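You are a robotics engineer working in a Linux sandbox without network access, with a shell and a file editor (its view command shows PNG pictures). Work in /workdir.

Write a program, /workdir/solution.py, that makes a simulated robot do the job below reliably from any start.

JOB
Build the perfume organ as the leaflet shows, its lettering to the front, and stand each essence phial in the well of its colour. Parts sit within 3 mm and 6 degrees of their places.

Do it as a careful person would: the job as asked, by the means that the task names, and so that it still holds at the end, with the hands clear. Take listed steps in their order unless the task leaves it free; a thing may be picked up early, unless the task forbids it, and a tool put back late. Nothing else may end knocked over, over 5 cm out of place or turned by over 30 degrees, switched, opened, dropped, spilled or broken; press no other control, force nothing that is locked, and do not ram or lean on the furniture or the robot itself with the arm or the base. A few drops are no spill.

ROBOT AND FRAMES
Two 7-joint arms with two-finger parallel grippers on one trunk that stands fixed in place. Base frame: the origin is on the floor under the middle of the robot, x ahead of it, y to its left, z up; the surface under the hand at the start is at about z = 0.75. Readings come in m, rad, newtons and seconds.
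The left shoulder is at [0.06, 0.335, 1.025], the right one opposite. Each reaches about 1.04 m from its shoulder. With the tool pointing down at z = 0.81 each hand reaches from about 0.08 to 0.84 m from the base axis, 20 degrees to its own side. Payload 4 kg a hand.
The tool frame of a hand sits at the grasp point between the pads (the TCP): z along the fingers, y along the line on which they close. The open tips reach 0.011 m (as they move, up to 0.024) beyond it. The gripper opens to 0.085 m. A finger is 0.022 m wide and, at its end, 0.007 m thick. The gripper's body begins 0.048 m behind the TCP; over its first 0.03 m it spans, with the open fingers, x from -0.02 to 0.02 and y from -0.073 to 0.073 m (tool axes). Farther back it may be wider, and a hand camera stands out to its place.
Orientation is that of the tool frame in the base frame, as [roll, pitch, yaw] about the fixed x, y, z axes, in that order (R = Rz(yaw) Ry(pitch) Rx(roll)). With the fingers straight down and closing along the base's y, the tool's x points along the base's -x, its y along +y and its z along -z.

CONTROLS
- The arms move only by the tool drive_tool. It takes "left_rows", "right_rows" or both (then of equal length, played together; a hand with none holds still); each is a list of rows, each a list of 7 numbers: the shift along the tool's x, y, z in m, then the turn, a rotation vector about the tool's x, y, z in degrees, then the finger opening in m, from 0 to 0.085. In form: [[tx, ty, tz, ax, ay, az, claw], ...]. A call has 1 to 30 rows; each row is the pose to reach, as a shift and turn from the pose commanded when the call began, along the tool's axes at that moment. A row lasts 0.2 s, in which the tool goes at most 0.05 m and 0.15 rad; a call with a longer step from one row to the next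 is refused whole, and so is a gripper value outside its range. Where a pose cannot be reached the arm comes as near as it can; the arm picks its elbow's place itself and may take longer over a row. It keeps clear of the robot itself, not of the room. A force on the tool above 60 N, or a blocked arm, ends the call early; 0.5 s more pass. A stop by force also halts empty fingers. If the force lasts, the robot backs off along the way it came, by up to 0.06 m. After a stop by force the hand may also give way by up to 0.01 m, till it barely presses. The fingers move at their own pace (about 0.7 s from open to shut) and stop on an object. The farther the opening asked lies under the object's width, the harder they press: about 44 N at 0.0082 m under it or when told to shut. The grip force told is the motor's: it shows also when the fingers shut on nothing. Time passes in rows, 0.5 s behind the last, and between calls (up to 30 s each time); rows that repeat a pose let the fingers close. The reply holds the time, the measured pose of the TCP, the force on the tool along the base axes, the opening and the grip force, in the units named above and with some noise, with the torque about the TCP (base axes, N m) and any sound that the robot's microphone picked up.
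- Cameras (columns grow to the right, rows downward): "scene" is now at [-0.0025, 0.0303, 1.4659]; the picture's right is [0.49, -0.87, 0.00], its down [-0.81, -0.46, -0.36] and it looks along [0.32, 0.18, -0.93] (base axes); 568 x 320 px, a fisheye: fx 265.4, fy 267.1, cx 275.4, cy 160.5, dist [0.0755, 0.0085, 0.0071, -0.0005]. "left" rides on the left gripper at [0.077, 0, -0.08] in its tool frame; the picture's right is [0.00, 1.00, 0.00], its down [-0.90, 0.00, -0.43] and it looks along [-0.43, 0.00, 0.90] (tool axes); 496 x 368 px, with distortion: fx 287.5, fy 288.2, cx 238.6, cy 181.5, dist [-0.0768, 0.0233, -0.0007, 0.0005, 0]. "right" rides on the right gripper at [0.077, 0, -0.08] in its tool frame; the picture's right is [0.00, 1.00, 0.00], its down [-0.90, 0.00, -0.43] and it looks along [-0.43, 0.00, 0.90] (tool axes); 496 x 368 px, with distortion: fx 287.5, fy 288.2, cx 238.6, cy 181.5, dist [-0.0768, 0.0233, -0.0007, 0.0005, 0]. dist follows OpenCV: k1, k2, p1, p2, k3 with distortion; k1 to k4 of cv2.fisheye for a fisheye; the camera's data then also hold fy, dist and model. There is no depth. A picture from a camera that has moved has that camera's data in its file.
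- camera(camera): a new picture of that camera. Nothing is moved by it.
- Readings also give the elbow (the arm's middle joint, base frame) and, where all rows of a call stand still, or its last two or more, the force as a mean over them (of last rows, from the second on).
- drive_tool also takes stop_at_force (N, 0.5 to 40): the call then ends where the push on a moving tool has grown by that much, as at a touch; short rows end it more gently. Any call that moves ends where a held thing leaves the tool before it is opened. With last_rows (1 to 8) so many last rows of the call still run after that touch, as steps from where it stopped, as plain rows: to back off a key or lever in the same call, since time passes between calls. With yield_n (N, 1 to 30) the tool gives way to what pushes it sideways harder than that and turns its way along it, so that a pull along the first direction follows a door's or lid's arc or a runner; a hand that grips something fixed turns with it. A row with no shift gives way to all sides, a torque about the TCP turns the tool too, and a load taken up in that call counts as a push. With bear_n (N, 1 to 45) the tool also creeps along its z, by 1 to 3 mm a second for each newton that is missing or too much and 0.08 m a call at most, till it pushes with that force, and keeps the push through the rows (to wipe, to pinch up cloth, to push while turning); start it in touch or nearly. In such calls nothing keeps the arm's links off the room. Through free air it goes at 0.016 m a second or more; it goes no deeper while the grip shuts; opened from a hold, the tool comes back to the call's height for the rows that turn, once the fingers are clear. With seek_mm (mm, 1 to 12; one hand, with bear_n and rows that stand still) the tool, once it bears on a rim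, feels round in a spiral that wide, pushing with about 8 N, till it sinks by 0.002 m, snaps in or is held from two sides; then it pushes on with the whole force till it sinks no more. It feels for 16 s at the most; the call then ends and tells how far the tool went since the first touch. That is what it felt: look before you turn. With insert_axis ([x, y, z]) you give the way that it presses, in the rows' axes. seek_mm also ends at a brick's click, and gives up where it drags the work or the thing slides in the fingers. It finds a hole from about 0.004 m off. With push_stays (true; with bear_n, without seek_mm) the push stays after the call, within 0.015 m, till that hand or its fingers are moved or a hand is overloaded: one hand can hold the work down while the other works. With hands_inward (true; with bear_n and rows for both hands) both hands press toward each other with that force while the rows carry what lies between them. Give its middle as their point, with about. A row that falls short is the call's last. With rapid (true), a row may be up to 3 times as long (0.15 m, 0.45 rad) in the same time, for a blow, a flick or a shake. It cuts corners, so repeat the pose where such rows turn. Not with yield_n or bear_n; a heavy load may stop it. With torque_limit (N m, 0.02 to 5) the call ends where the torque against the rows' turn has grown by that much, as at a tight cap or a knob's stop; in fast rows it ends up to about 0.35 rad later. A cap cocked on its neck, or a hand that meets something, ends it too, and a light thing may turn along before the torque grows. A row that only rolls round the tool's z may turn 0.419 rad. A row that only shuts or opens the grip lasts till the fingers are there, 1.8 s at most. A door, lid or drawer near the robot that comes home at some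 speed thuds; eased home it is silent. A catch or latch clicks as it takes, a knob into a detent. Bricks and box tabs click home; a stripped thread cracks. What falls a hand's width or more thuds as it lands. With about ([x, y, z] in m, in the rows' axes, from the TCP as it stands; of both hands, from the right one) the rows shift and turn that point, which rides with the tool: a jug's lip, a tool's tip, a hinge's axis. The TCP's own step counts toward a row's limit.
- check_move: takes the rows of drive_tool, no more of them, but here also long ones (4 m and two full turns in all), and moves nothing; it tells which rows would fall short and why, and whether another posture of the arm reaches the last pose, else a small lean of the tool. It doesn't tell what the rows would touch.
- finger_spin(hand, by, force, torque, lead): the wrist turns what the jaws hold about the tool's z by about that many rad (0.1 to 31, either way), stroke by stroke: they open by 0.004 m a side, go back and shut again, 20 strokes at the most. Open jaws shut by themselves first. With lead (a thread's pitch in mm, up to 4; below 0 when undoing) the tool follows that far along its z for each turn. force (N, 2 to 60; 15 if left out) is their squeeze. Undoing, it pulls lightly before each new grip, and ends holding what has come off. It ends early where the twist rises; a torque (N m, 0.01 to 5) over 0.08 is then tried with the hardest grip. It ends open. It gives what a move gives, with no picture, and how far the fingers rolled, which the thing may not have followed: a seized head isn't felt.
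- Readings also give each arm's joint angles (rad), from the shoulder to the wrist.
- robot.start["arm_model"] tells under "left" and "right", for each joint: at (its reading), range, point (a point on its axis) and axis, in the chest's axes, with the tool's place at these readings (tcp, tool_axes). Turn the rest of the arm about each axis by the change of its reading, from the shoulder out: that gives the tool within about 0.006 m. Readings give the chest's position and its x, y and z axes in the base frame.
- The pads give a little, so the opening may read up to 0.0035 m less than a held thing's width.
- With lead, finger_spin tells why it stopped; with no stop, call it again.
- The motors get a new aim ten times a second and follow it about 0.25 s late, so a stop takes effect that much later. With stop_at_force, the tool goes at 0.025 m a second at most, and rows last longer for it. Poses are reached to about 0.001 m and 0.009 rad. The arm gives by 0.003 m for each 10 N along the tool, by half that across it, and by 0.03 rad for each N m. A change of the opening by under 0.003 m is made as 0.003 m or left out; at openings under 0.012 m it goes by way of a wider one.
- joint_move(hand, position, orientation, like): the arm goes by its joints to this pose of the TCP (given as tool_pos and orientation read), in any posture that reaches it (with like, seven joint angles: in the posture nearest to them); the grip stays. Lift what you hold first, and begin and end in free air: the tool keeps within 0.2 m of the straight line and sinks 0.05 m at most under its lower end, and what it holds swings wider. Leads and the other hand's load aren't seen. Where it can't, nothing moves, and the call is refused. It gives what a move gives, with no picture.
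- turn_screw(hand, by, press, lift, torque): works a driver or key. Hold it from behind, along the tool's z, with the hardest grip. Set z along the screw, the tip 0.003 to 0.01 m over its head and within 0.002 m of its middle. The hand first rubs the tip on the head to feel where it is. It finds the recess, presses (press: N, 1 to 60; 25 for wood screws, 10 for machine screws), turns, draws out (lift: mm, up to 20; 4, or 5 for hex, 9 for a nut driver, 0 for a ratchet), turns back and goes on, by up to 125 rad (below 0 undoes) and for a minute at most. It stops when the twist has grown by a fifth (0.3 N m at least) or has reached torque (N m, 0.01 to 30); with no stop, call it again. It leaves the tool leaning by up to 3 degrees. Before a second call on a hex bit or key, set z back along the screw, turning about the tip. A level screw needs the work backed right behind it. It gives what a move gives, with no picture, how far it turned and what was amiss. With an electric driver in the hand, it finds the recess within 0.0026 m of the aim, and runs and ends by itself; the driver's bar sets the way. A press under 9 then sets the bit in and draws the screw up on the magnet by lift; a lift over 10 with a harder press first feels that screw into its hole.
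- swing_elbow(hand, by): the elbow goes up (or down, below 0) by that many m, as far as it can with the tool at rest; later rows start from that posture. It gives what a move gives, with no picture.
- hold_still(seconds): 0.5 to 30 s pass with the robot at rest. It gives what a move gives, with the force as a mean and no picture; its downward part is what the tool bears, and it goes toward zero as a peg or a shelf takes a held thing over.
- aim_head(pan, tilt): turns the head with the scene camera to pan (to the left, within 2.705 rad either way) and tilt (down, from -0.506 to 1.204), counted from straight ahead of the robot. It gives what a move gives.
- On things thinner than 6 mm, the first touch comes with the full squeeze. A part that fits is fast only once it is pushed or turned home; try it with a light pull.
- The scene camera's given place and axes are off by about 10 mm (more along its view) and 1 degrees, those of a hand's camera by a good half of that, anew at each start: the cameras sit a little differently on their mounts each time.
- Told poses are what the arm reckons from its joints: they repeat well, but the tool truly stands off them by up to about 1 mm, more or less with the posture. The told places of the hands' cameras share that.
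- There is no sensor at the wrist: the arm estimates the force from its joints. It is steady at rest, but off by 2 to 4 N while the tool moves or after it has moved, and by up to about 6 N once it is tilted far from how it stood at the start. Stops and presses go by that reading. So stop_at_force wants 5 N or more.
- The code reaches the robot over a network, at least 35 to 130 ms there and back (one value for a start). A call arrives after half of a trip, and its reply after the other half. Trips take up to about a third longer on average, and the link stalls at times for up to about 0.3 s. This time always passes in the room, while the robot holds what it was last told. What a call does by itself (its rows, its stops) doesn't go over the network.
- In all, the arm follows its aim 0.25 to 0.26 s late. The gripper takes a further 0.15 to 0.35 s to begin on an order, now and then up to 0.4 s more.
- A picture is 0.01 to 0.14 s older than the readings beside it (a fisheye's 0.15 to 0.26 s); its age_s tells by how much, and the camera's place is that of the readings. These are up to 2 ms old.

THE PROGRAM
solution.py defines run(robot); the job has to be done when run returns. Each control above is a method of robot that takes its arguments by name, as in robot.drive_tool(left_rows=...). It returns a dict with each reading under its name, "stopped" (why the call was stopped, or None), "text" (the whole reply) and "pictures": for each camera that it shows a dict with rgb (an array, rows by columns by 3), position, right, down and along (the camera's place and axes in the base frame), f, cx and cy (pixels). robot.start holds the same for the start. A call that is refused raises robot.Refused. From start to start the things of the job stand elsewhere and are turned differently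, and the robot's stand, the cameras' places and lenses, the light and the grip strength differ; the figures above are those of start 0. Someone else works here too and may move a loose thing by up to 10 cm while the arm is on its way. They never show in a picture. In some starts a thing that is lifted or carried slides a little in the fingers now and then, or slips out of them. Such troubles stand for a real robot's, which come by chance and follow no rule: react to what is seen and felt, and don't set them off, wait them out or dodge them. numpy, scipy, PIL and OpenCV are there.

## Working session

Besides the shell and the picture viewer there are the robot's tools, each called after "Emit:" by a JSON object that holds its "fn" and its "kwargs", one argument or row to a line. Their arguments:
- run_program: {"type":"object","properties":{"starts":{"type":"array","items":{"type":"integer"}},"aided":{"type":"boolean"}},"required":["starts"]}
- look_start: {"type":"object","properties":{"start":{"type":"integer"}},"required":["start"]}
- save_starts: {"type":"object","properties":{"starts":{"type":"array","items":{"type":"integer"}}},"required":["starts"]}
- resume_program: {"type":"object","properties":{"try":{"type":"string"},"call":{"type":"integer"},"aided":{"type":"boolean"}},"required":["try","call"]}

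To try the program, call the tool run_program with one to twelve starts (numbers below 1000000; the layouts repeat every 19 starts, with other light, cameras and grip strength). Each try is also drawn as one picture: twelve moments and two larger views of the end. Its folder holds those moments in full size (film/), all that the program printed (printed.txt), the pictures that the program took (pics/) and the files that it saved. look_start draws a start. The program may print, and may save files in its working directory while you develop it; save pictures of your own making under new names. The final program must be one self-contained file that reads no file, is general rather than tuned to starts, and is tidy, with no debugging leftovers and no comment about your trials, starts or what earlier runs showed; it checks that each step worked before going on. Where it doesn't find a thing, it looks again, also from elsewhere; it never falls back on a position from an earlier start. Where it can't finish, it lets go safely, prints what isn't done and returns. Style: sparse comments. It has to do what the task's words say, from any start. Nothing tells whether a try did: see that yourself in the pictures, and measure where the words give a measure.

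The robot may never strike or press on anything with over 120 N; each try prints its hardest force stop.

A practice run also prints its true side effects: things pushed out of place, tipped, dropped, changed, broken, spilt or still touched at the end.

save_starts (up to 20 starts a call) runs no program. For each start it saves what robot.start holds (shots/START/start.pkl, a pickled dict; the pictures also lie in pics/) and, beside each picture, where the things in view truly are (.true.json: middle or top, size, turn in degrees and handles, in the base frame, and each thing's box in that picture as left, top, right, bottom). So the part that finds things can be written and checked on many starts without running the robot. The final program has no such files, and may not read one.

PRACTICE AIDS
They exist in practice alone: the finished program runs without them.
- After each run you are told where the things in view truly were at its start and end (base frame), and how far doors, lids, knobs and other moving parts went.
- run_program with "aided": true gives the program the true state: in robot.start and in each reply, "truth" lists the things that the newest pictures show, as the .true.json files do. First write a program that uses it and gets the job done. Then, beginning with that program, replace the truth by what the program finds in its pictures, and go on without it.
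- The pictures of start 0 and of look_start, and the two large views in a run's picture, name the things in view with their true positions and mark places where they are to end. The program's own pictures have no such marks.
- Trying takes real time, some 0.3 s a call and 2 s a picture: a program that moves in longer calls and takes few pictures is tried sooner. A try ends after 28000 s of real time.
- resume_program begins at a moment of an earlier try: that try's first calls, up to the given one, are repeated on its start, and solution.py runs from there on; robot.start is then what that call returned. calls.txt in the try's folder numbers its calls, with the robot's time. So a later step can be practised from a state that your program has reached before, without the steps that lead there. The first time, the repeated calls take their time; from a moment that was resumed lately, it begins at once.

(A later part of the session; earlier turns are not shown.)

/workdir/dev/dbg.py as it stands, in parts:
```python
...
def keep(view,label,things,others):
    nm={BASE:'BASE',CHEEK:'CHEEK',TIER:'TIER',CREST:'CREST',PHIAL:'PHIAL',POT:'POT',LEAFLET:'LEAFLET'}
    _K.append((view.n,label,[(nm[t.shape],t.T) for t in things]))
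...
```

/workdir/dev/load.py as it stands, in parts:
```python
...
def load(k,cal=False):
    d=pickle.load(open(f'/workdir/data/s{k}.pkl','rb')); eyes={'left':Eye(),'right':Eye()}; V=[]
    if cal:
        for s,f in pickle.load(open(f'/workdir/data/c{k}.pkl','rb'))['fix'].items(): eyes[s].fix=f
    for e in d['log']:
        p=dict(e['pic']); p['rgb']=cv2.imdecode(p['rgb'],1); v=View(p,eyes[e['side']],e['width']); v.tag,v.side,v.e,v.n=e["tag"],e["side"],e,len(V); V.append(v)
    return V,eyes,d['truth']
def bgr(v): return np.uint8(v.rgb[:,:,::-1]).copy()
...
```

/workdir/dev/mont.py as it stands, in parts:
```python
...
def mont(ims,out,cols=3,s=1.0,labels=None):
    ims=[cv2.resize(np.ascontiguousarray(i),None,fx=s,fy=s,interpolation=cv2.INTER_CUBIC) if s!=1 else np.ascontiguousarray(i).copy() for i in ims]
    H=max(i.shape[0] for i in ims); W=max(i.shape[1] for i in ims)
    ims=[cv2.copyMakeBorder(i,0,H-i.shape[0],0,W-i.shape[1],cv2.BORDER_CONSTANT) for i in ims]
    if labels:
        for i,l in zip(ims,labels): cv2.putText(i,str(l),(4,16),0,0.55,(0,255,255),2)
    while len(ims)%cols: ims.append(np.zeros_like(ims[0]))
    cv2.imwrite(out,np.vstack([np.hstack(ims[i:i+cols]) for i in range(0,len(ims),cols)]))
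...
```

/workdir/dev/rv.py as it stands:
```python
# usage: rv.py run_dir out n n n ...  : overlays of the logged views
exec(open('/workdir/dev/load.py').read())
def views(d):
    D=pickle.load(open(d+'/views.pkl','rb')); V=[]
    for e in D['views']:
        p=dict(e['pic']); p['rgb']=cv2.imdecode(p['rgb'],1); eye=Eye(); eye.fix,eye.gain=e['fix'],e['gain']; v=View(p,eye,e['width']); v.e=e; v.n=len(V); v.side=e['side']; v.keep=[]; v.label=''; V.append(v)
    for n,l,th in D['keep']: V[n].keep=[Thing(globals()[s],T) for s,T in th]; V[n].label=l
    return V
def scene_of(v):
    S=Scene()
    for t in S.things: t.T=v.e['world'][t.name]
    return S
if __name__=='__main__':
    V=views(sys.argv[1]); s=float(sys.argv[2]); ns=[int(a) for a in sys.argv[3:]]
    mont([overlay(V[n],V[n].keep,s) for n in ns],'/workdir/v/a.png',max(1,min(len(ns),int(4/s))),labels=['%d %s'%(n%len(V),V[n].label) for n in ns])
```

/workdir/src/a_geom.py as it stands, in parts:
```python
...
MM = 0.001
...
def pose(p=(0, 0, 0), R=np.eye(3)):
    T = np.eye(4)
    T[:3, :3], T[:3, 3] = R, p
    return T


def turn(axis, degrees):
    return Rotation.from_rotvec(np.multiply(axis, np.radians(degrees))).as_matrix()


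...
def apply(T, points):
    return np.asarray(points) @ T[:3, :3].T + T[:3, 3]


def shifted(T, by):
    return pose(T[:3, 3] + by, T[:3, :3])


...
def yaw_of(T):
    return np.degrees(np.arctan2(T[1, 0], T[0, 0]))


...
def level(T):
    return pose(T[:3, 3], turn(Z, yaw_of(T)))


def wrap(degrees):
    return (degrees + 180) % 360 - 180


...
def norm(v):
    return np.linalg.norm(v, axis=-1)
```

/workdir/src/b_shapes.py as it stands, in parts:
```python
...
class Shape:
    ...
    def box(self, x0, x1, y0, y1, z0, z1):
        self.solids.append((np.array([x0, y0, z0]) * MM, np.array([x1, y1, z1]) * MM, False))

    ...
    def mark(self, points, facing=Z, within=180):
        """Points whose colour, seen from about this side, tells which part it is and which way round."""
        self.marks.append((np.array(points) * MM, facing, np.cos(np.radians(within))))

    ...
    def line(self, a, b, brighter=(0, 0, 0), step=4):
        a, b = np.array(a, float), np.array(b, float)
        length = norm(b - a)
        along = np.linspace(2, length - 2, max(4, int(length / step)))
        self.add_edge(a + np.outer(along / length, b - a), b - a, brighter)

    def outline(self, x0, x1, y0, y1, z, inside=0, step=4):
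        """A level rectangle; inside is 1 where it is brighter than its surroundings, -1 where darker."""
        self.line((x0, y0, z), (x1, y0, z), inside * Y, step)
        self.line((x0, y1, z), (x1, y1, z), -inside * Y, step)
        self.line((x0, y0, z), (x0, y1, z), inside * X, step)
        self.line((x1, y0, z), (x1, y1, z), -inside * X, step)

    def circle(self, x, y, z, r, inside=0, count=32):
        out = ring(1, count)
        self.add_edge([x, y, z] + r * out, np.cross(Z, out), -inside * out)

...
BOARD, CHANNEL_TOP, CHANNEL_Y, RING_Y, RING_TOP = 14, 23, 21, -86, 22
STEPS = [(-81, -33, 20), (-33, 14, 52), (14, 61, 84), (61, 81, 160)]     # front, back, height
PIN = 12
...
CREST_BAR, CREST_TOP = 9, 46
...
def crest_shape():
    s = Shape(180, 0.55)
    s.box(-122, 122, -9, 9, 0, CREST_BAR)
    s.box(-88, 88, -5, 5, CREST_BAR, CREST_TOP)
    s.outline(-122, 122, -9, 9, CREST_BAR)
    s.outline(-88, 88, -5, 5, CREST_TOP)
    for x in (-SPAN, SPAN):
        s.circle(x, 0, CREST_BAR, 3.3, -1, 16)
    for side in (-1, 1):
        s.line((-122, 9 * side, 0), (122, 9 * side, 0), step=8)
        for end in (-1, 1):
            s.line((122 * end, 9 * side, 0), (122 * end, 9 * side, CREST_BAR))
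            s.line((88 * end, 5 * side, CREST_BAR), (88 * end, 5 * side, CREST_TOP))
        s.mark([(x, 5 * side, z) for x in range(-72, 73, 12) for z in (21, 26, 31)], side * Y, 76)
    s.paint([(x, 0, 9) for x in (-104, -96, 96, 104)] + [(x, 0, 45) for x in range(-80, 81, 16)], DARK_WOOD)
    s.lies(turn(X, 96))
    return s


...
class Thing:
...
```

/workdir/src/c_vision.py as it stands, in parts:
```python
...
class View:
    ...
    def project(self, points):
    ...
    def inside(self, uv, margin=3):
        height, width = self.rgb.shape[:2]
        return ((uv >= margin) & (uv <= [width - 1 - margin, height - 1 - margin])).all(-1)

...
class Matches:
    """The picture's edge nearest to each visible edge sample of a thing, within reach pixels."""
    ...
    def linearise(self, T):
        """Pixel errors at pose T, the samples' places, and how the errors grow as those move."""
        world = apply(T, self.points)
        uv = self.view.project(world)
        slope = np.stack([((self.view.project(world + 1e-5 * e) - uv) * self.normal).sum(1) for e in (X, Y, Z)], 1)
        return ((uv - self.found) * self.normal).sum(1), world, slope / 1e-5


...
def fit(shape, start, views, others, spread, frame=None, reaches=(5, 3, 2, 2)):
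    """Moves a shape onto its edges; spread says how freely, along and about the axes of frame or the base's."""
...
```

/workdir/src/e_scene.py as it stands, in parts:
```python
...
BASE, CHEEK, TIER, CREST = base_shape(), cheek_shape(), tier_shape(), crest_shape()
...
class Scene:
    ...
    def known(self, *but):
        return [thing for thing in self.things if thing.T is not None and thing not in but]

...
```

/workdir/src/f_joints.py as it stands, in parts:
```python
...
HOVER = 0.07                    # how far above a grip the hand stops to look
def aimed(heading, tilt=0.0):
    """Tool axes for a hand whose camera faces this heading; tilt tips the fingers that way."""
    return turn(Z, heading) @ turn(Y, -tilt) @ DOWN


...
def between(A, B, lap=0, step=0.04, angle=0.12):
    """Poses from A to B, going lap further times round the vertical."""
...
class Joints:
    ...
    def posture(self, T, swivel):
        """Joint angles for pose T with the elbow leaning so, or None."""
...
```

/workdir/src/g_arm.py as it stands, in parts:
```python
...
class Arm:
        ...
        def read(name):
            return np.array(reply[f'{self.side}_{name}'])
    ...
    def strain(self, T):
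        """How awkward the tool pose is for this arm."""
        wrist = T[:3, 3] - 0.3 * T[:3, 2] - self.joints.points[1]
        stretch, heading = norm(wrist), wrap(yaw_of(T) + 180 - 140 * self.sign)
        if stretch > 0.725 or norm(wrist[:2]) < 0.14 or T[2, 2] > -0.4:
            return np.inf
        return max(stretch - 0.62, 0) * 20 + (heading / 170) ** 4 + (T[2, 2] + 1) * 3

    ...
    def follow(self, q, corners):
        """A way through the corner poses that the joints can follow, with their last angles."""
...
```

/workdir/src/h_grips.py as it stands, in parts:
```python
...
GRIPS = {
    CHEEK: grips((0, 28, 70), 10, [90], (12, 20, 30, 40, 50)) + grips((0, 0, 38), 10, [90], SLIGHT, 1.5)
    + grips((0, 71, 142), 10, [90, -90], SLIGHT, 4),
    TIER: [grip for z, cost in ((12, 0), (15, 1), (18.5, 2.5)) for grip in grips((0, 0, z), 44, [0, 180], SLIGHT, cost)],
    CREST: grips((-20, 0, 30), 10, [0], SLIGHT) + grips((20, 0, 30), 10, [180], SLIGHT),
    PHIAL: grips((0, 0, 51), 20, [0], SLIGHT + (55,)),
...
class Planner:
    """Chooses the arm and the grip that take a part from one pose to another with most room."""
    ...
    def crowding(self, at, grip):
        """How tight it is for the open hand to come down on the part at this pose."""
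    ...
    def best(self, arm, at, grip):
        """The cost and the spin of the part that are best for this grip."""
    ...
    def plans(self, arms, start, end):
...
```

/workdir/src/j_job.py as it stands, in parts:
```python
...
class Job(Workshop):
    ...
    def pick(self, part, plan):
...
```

View /workdir/v/a.png

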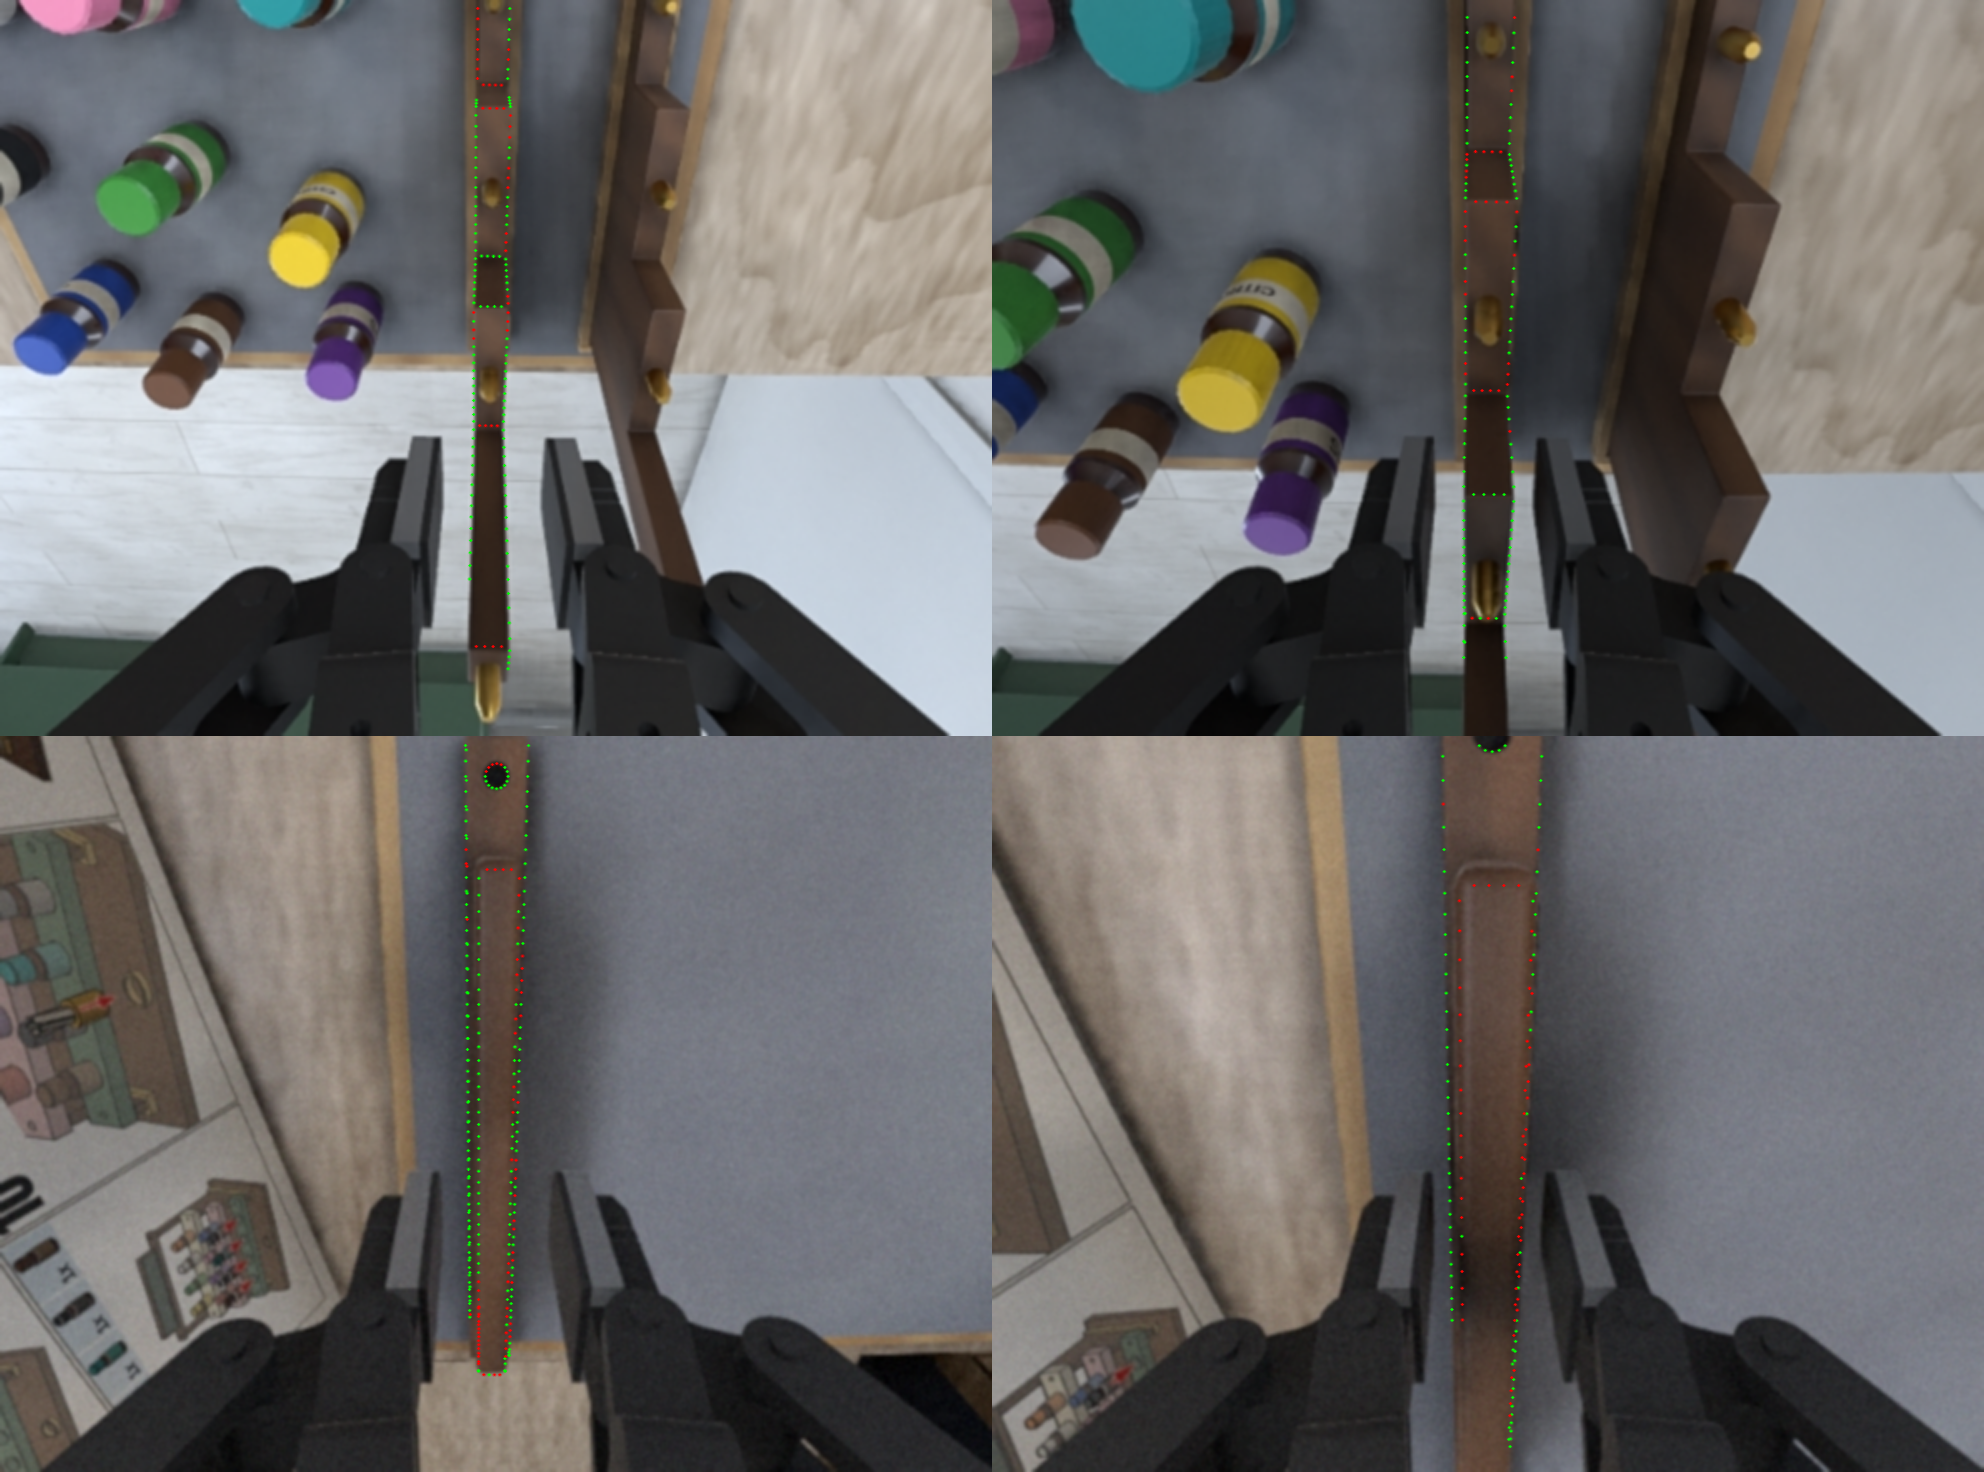

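```bash
cd /workdir && cat > dev/t4.py <<'E'
# per-line offsets of a shape over close views
exec(open('/workdir/dev/rv.py').read().split("if __name__")[0])
def refine(shape,groups,label):
    E=shape.edges; ids=np.zeros(len(E),int)
    for i in range(1,len(E)):
        same=np.allclose(E[i,3:6],E[i-1,3:6]) and norm(np.cross(E[i,:3]-E[i-1,:3],E[i,3:6]))<1e-7 and 0<(E[i,:3]-E[i-1,:3])@E[i,3:6]<.013
        curved=not np.allclose(abs(E[i,3:6]).max(),1) or not np.allclose(abs(E[i-1,3:6]).max(),1)
        ids[i]=ids[i-1]+(not same and not (curved and norm(E[i,:3]-E[i-1,:3])<.004))
    n=ids.max()+1; E0=E.copy(); D=np.zeros((n,3))
    for it in range(5):
        shape.edges=E0.copy(); shape.edges[:,:3]+=D[ids]; H=np.tile(np.eye(3)/(1.5*MM)**2*.1,(n,1,1)); g=D/(1.5*MM)**2*.1; cnt=np.zeros(n)
        for G in groups:
            T,vs,oth=G; T=G[0]=fit(shape,T,vs,oth,(.004,.004,1e-5,1e-5,1e-5,.03),reaches=(3,2)).T
            for v in vs:
                m=Matches(v,Thing(shape,T),oth,4 if it<2 else 2)
                if not len(m.points): continue
                e,w,sl=m.linearise(T); sl=sl@T[:3,:3]; ww=m.weight/(1+(e/(1.5 if it<2 else .6))**2)
                for k,ee,s,w_ in zip(m.index,e,sl,ww):
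                    if k<len(ids): H[ids[k]]+=w_*np.outer(s,s); g[ids[k]]+=w_*s*ee; cnt[ids[k]]+=w_
        D-=np.linalg.solve(H,g[...,None])[...,0]
    print(label)
    for k in range(n):
        p=E0[ids==k]; sd=np.sqrt(np.diag(np.linalg.inv(H[k])))*.4
        if cnt[k]>8: print(' ',(p[:,:3].mean(0)*1000).round(),'xyz'[np.argmax(abs(p[0,3:6]))],int(cnt[k]),(D[k]*1000).round(1),(sd*1000).round(1))
GR={CHEEK:[],CREST:[]}
for run in ('runs/012_start30','runs/012_start19'):
  V=views(run); by={}
  for v in V:
    if v.keep and not v.label.endswith('place') and v.keep[0].T[2,3]<.765 and v.keep[0].shape in GR: by.setdefault(v.label,[]).append(v)
  last={s:[v for v in V if v.side==s][-1].eye for s in ('left','right')}
  for v in V: v.eye=last[v.side]
  for l,vs in by.items():
    S=scene_of(vs[0]); oth=[t for t in S.known() if t.name!=l]; th=vs[0].keep[0]; T=level(th.T); T[2,3]=.759
    GR[th.shape].append([T,vs+V[:20],oth])
refine(CHEEK,GR[CHEEK],'cheek'); refine(CREST,GR[CREST],'crest')
for s in GR:
    for G in GR[s]: print(G[0][:3,3]*1000)
E
python3 dev/t4.py
```

```text
cheek
  [ -5. -57.  20.] y 179 [-0.5 -0.  -5.5] [0.  1.9 0.3]
  [ -5. -81.  14.] z 77 [-0.7  1.2  0. ] [0.1 0.2 1.9]
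  [  5. -57.  20.] y 392 [ 0.2  0.  -0.1] [0.  1.9 0.1]
  [  5. -81.  14.] z 84 [0.2 0.1 0. ] [0.1 0.2 1.9]
  [  0. -81.  20.] x 113 [ 0.  -0.5 -0.4] [1.9 0.1 0.1]
  [  0. -81.   9.] x 106 [ 0.  -1.2 -0. ] [1.9 0.1 0.2]
  [ -5. -10.  52.] y 323 [ 0.   0.  -0.2] [0.  1.9 0.1]
  [ -5. -33.  36.] z 153 [ 0.2 -0.  -0. ] [0.  0.1 1.9]
  [  5. -10.  52.] y 405 [-0.1  0.  -0.6] [0.  1.9 0.1]
  [  5. -33.  36.] z 174 [-0.1  0.2 -0. ] [0.  0.1 1.9]
  [  0. -33.  52.] x 126 [-0.1 -0.1 -0.6] [1.9 0.  0.1]
  [  0. -33.  20.] x 120 [-0.  -0.7  0.5] [1.9 0.1 0.2]
  [-5. 38. 84.] y 284 [ 0.   0.  -0.3] [0.  1.9 0.1]
  [-5. 14. 68.] z 124 [0.2 0.4 0. ] [0.  0.2 1.9]
  [ 5. 38. 84.] y 316 [-0.1  0.   0.3] [0.  1.9 0.1]
  [ 5. 14. 68.] z 169 [-0.2  1.  -0. ] [0.  0.1 1.9]
  [ 0. 14. 84.] x 101 [ 0.   0.9 -0.2] [1.9 0.1 0.1]
  [ 0. 14. 52.] x 55 [-0.   0.4  0.1] [1.9 0.1 0.2]
  [ -5.  71. 160.] y 59 [ 0.2  0.  -0. ] [0.  1.9 0.2]
  [ -5.  61. 122.] z 167 [ 0.2  1.  -0. ] [0.  0.1 1.9]
  [  5.  71. 160.] y 52 [0.1 0.  0.1] [0.  1.9 0.2]
  [  5.  61. 122.] z 179 [-0.1  2.  -0. ] [0.  0.1 1.9]
  [  0.  61. 160.] x 34 [0.  1.5 0.3] [1.9 0.1 0.1]
  [ 0. 61. 84.] x 18 [ 0.   1.  -0.6] [1.9 0.2 0.2]
  [  0.  81. 160.] x 18 [-0.  -0.1 -1.7] [1.9 0.1 0.6]
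  [ 5. 81. 84.] z 179 [ 0.1 -0.5  0. ] [0.  0.1 1.9]
crest
  [ 0. -9.  9.] x 406 [ 0.  -0.3 -6.5] [1.9 0.  0.1]
  [0. 9. 9.] x 231 [-0.  -0.3  1.2] [1.9 0.  0.2]
  [-122.    0.    9.] y 12 [-2.1 -0.  -1.5] [0.2 1.9 0.4]
  [122.   0.   9.] y 31 [-0.2 -0.   0.1] [0.1 1.9 0.4]
  [ 0. -5. 46.] x 241 [ 0.  -0.6  0.7] [1.9 0.  0.1]
  [ 0.  5. 46.] x 233 [-0.   0.3 -0.1] [1.9 0.  0.1]
  [-88.   0.  46.] y 9 [-0.4 -0.  -3.5] [0.2 1.9 0.9]
  [88.  0. 46.] y 35 [ 1.3  0.  -1.6] [0.  1.9 0.3]
  [-112.   -0.    9.] y 43 [-0.5  0.1  0. ] [0.1 0.1 0.4]
  [112.  -0.   9.] y 161 [-0.4  0.3  0. ] [0.1 0.1 0.2]
  [ 0. -9.  0.] x 130 [-0.   0.1  0.7] [1.9 0.1 0.2]
  [-122.   -9.    5.] z 11 [-0.6 -0.4  0. ] [0.3 0.1 1.9]
  [-88.  -5.  28.] z 13 [-2.2  0.   0. ] [0.4 0.2 1.9]
  [122.  -9.   5.] z 24 [-0.   0.4 -0. ] [0.2 0.2 1.9]
  [88. -5. 28.] z 32 [ 1.6  0.5 -0. ] [0.1 0.1 1.9]
  [0. 9. 0.] x 85 [-0.   0.2 -3. ] [1.9 0.  1. ]
  [-88.   5.  28.] z 18 [-1.3  0.7  0. ] [0.2 0.2 1.9]
  [122.   9.   5.] z 32 [0.3 0.  0. ] [0.1 0.1 1.9]
  [88.  5. 28.] z 53 [ 0.8  0.8 -0. ] [0.1 0.1 1.9]
[ 526.32 -317.97  759.  ]
[ 578.25 -317.98  759.  ]
[ 476.53 -217.94  759.  ]
[ 528.59 -218.02  759.  ]
[570.06 290.97 759.  ]
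```

```bash
cd /workdir && python3 - <<'E'
import re
s=open('src/b_shapes.py').read()
s=s.replace("STEPS = [(-81, -33, 20), (-33, 14, 52), (14, 61, 84), (61, 81, 160)]","STEPS = [(-81, -33, 20), (-33, 15, 52), (15, 63, 84), (63, 81, 160)]")
s=s.replace("s.box(-88, 88, -5, 5, CREST_BAR, CREST_TOP)","s.box(-90, 90, -6, 6, CREST_BAR, CREST_TOP)")
s=s.replace("s.outline(-88, 88, -5, 5, CREST_TOP)","s.outline(-90, 90, -6, 6, CREST_TOP - 0.2)")
s=s.replace("s.line((88 * end, 5 * side, CREST_BAR), (88 * end, 5 * side, CREST_TOP))","s.line((90 * end, 6 * side, CREST_BAR), (90 * end, 6 * side, CREST_TOP))")
s=s.replace("s.mark([(x, 5 * side, z)","s.mark([(x, 6 * side, z)")
open('src/b_shapes.py','w').write(s)
E
python3 dev/t4.py | awk '$0!~/ z [0-9]/' | cut -c1-60
cat > dev/t5.py <<'E'
exec(open('/workdir/dev/rv.py').read().split("if __name__")[0])
V=views('runs/012_start30'); ims=[]
last={s:[v for v in V if v.side==s][-1].eye for s in ('left','right')}
for v in V: v.eye=last[v.side]
for T,ns in ((pose([.57825,-.31798,.759],turn(Z,180)),[28,30,33,35]),):
  S=scene_of(V[33]); T=fit(CHEEK,T,V[33:36]+V[:20],[],(.004,.004,1e-5,1e-5,1e-5,.03),reaches=(3,2)).T
  for n in ns:
    v=V[n]
    for f,b,t in STEPS:
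        P=np.array([[0,(f+b)/2,t+z] for z in (0,12)]+[[0,(f+b)/2+d,t] for d in (-2.5,2.5)])*MM; uv=v.project(apply(T,P)); s=8
        if v.inside(uv,8).all():
            im=cv2.resize(bgr(v),None,fx=s,fy=s,interpolation=cv2.INTER_CUBIC); im=cv2.convertScaleAbs(im,alpha=1.6)
            for a in uv: cv2.circle(im,tuple(int(x) for x in (a+.5)*s),3,(0,255,0),-1)
            ims.append(cv2.getRectSubPix(im,(260,300),tuple(float(x) for x in (uv[:2].mean(0)+.5)*s))); cv2.putText(ims[-1],'%d %d'%(n,t),(5,20),0,.6,(0,255,255),2)
mont(ims,'v/a.png',6)
E
python3 dev/t5.py
```

```text
cheek
  [ -5. -57.  20.] y 178 [-0.4 -0.  -4. ] [0.  1.9 0.3]
  [  5. -57.  20.] y 390 [ 0.2  0.  -0.1] [0.  1.9 0.1]
  [  0. -81.  20.] x 113 [ 0.  -0.3 -0.4] [1.9 0.1 0.1]
  [  0. -81.   9.] x 106 [ 0.  -0.9 -0. ] [1.9 0.1 0.2]
  [-5. -9. 52.] y 348 [ 0.   0.  -0.1] [0.  1.9 0.1]
  [ 5. -9. 52.] y 432 [-0.1  0.  -0.6] [0.  1.9 0.1]
  [  0. -33.  52.] x 127 [-0.1  0.2 -0.6] [1.9 0.  0.1]
  [  0. -33.  20.] x 118 [-0.  -0.5  0.5] [1.9 0.1 0.2]
  [-5. 39. 84.] y 301 [ 0.   0.  -0.3] [0.  1.9 0.1]
  [ 5. 39. 84.] y 336 [-0.1  0.   0.3] [0.  1.9 0.1]
  [ 0. 15. 84.] x 101 [ 0.   0.1 -0.2] [1.9 0.1 0.1]
  [ 0. 15. 52.] x 86 [-0.  -0.4  1.1] [1.9 0.1 0.2]
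  [ -5.  72. 160.] y 60 [ 0.1  0.  -0.1] [0.  1.9 0.2]
  [  5.  72. 160.] y 55 [0.1 0.  0.2] [0.  1.9 0.2]
  [  0.  63. 160.] x 35 [ 0.  -0.2  0.3] [1.9 0.1 0.1]
  [ 0. 63. 84.] x 47 [ 0.  -0.2  0.9] [1.9 0.1 0.1]
  [  0.  81. 160.] x 29 [ 0.   0.1 -0.9] [1.9 0.1 0.3]
crest
  [ 0. -9.  9.] x 345 [-0.  -0.4 -6.7] [1.9 0.  0.1]
  [0. 9. 9.] x 222 [-0.  -0.4  1.1] [1.9 0.  0.2]
  [-122.    0.    9.] y 11 [-1.3 -0.  -3.7] [0.2 1.9 1. ]
  [122.   0.   9.] y 32 [ 0.3 -0.   0.1] [0.1 1.9 0.3]
  [ 0. -6. 46.] x 259 [0.  0.1 1.3] [1.9 0.  0.1]
  [ 0.  6. 46.] x 120 [  0.    1.3 -13.5] [1.9 0.  0.6]
  [90. -0. 46.] y 29 [-0.2  0.  -1.4] [0.1 1.9 0.3]
  [-112.   -0.    9.] y 43 [ 0.  -0.1 -0.1] [0.1 0.1 0.4]
  [112.  -0.   9.] y 162 [ 0.1  0.2 -0.1] [0.1 0.1 0.2]
  [ 0. -9.  0.] x 130 [-0.  -0.1  0.8] [1.9 0.1 0.2]
  [0. 9. 0.] x 85 [-0.   0.  -2.7] [1.9 0.  1. ]
[ 526.32 -317.66  759.  ]
[ 578.26 -317.75  759.  ]
[ 476.49 -217.67  759.  ]
[ 528.58 -217.7   759.  ]
[570.25 291.45 759.  ]
```

View /workdir/v/a.png

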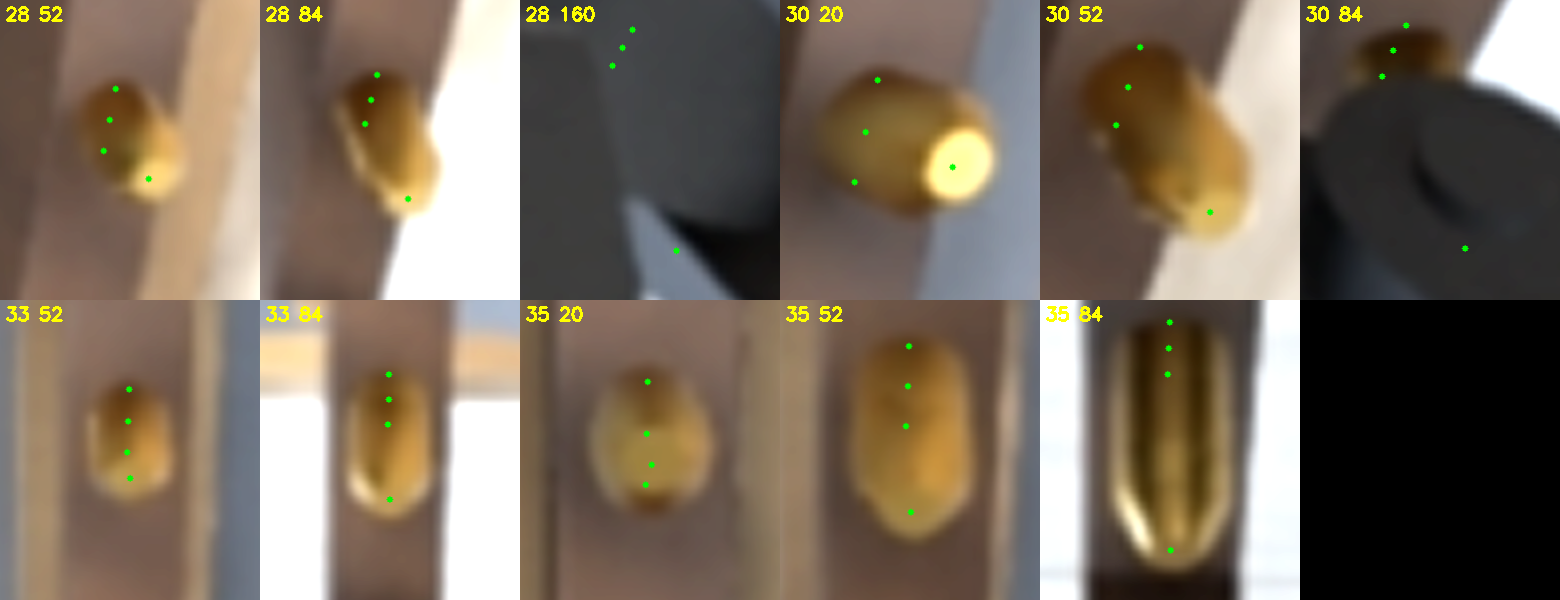

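```bash
cd /workdir && cat > dev/t6.py <<'E'
exec(open('/workdir/dev/rv.py').read().split("if __name__")[0])
V=views('runs/012_start19'); S=scene_of(V[-1])
class R_: pass
rb=R_(); rb.start=pickle.load(open('shots/0/start.pkl','rb')); W=Job(rb); W.scene=S
print(np.array(rb.start['arm_model']['right']['range']).T)
p=[p for p in S.parts if p.name=='cream tier'][0]
P=Planner(S,p)
for arm in W.arms:
  for g in GRIPS[TIER][:24:2]:
    T=p.T@g.T; q=arm.joints.posture(T,30)
    print(arm.side,'%.0f %.1f'%(wrap(yaw_of(T)+180),g.cost),'%.1f %.1f'%(arm.strain(shifted(T,HOVER*Z)),P.crowding(p.T,g)),q,'| %.1f'%P.best(arm,p.home,g)[0])
pl=P.plans(W.arms,p.T,p.home)[0]; arm=pl.arm; end=shifted(pl.pick@pl.grip.T,HOVER*Z)
for h in (0,90,180,-90):
    A=pose([.42,-.3,1.12],aimed(h)); q=arm.joints.posture(A,30)
    if q is None: continue
    for lap in (0,1,-1): print(h,lap,q,arm.joints.follow(q,between(A,shifted(end,Z*(1.12-end[2,3])),lap)))
E
python3 dev/t6.py
```

```text
[[-3.05 -2.2  -3.05  0.03 -3.05 -2.04 -3.05]
 [ 3.05  2.2   3.05  2.53  3.05  2.04  3.05]]
right -91 0.0 2.0 0.8 [ 1.29  1.29 -0.51  0.56  0.71  1.37 -0.05] | 0.7
right -94 0.4 inf inf None | inf
right -88 0.7 0.5 inf [ 1.14  1.1  -0.57  1.12  0.9   0.87 -0.33] | inf
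right -98 1.4 inf inf None | inf
right -84 1.7 0.5 inf [ 1.02  1.04 -0.6   1.47  1.43  0.51 -0.84] | inf
right -102 2.8 inf inf None | inf
right 89 0.0 2.4 0.8 None | 1.1
right 92 0.4 0.9 inf [ 1.14  1.1  -0.57  1.12  0.9   0.87  2.81] | inf
right 86 0.7 inf inf None | inf
right 96 1.4 0.7 inf [ 1.02  1.04 -0.6   1.47  1.43  0.51  2.3 ] | inf
right 82 1.7 inf inf None | inf
right 99 2.8 1.1 inf None | inf
left -91 0.0 inf 0.8 None | 0.9
left -94 0.4 0.5 inf None | inf
left -88 0.7 inf inf None | inf
left -98 1.4 0.7 inf None | inf
left -84 1.7 0.9 inf None | inf
left -102 2.8 1.0 inf [-1.54  0.95 -0.63  2.38 -0.02  0.5  -0.47] | inf
left 89 0.0 inf 0.8 None | 0.6
left 92 0.4 inf inf None | inf
left 86 0.7 0.2 inf None | inf
left 96 1.4 0.5 inf None | inf
left 82 1.7 0.5 inf None | inf
left 99 2.8 0.8 inf None | inf
0 0 [-0.89  0.36 -1.37  1.47  0.35  1.59  2.68] (array([ 1.3 ,  0.95, -0.62,  0.17,  0.75,  1.98,  0.4 ]), -1.0)
0 1 [-0.89  0.36 -1.37  1.47  0.35  1.59  2.68] (array([-0.53,  0.49, -1.55,  1.46,  0.45,  1.66,  3.09]), -1.0)
0 -1 [-0.89  0.36 -1.37  1.47  0.35  1.59  2.68] (array([ 0.86,  0.55, -0.31,  0.9 ,  0.03,  1.72, -3.08]), -1.0)
90 0 [-0.89  0.36 -1.37  1.47  0.35  1.59 -2.04] (array([ 0.84,  0.86, -1.3 ,  0.7 ,  0.99,  2.07, -0.99]), -1.0)
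90 1 [-0.89  0.36 -1.37  1.47  0.35  1.59 -2.04] (array([ 0.18,  0.99, -2.09,  1.37,  1.09,  2.05,  0.78]), -1.0)
90 -1 [-0.89  0.36 -1.37  1.47  0.35  1.59 -2.04] (array([-0.32,  0.29, -1.11,  1.44,  0.21,  1.57, -3.11]), -1.0)
180 0 [-0.89  0.36 -1.37  1.47  0.35  1.59 -0.47] (array([ 1.3 ,  1.  , -0.95,  0.05,  1.13,  2.11,  0.05]), -1.0)
180 1 [-0.89  0.36 -1.37  1.47  0.35  1.59 -0.47] (array([ 0.32,  1.  , -1.98,  1.16,  1.04,  2.05,  2.32]), -1.0)
180 -1 [-0.89  0.36 -1.37  1.47  0.35  1.59 -0.47] (array([ 0.31,  0.39, -0.78,  1.26,  0.17,  1.6 , -3.19]), -1.0)
-90 0 [-0.89  0.36 -1.37  1.47  0.35  1.59  1.11] (array([ 1.34,  1.  , -0.81,  0.07,  0.98,  2.06,  0.25]), -1.0)
-90 1 [-0.89  0.36 -1.37  1.47  0.35  1.59  1.11] (array([ 0.34,  0.9 , -1.76,  1.08,  0.9 ,  2.01,  3.16]), -1.0)
-90 -1 [-0.89  0.36 -1.37  1.47  0.35  1.59  1.11] (array([ 0.64,  0.47, -0.53,  1.08,  0.12,  1.66, -3.1 ]), -1.0)
```

```bash
cd /workdir && tail -18 runs/012_start30/log.txt | cut -c1-150 && python3 dev/rv.py runs/012_start30 2 133 134 135 136
```

```text
  confirm strip pot [134] 0.96 0.97 40 hue 0.2 [-0.9 -0.2 -0.4  0.5  0.6  0.2]
 grip 24.0 [-0.4 -0.6  1.1]
 hand 135 0.86 0.64 20 [ 0.   0.1  0.2 -0.  -1.5 -0. ]
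 seat 0.89 73 [ 2.3  2.7 -0.4 -0.4  2.5  8.7]
 BLOCKED miss [ 0.6 -0.7  0.4  4.7 -1.2  6.8] end [ 0.8 -0.2  5.9  4.7 -1.2  6.8] [-0.6 -2.8  1.7] stopped in row 9 (
 hand 136 0.92 0.75 20 [-0.1 -0.   0.2 -0.  -1.7  0. ]
 seat 0.88 54 [ 0.2  0.2 -0.1 -0.   0.6  1.8]
 BLOCKED miss [ 0.7 -0.3  0.3 -3.7  1.3  5. ] end [ 1.  -0.5  5.5 -3.7 -0.7  5. ] [ 0.8 -0.4  0. ] stopped in row 10 
 SEEK [ 1.5 -0.7 -1.2  1.5  3.3  4.9] [-0.4 -1.8  1. ] stopped in row 3 (right hand): it sank and bears again, or is held from two sides; the commande
left_tool_pos: [0.4209, 0.5589, 1.1219]
left_orientation: [-3.14, 0.0, -0.002]
left_contact_force: [-0.2, 0.1, -1.4]
left_mean force: [-0.4, 0.25, -1.23]
left_moment: [0.1, -0.23, -0.07]
left_width: 0.024
left_gripper_force: 0.1
left_joint angles: [-0.977, 0.328, -0.611, 1.279, 0.188, 
  confirm strip pot [137] 0.85 0.65 20 hue 0.2 [-0.8 -0.1  0.1  0.  -0.  -0. ]
```

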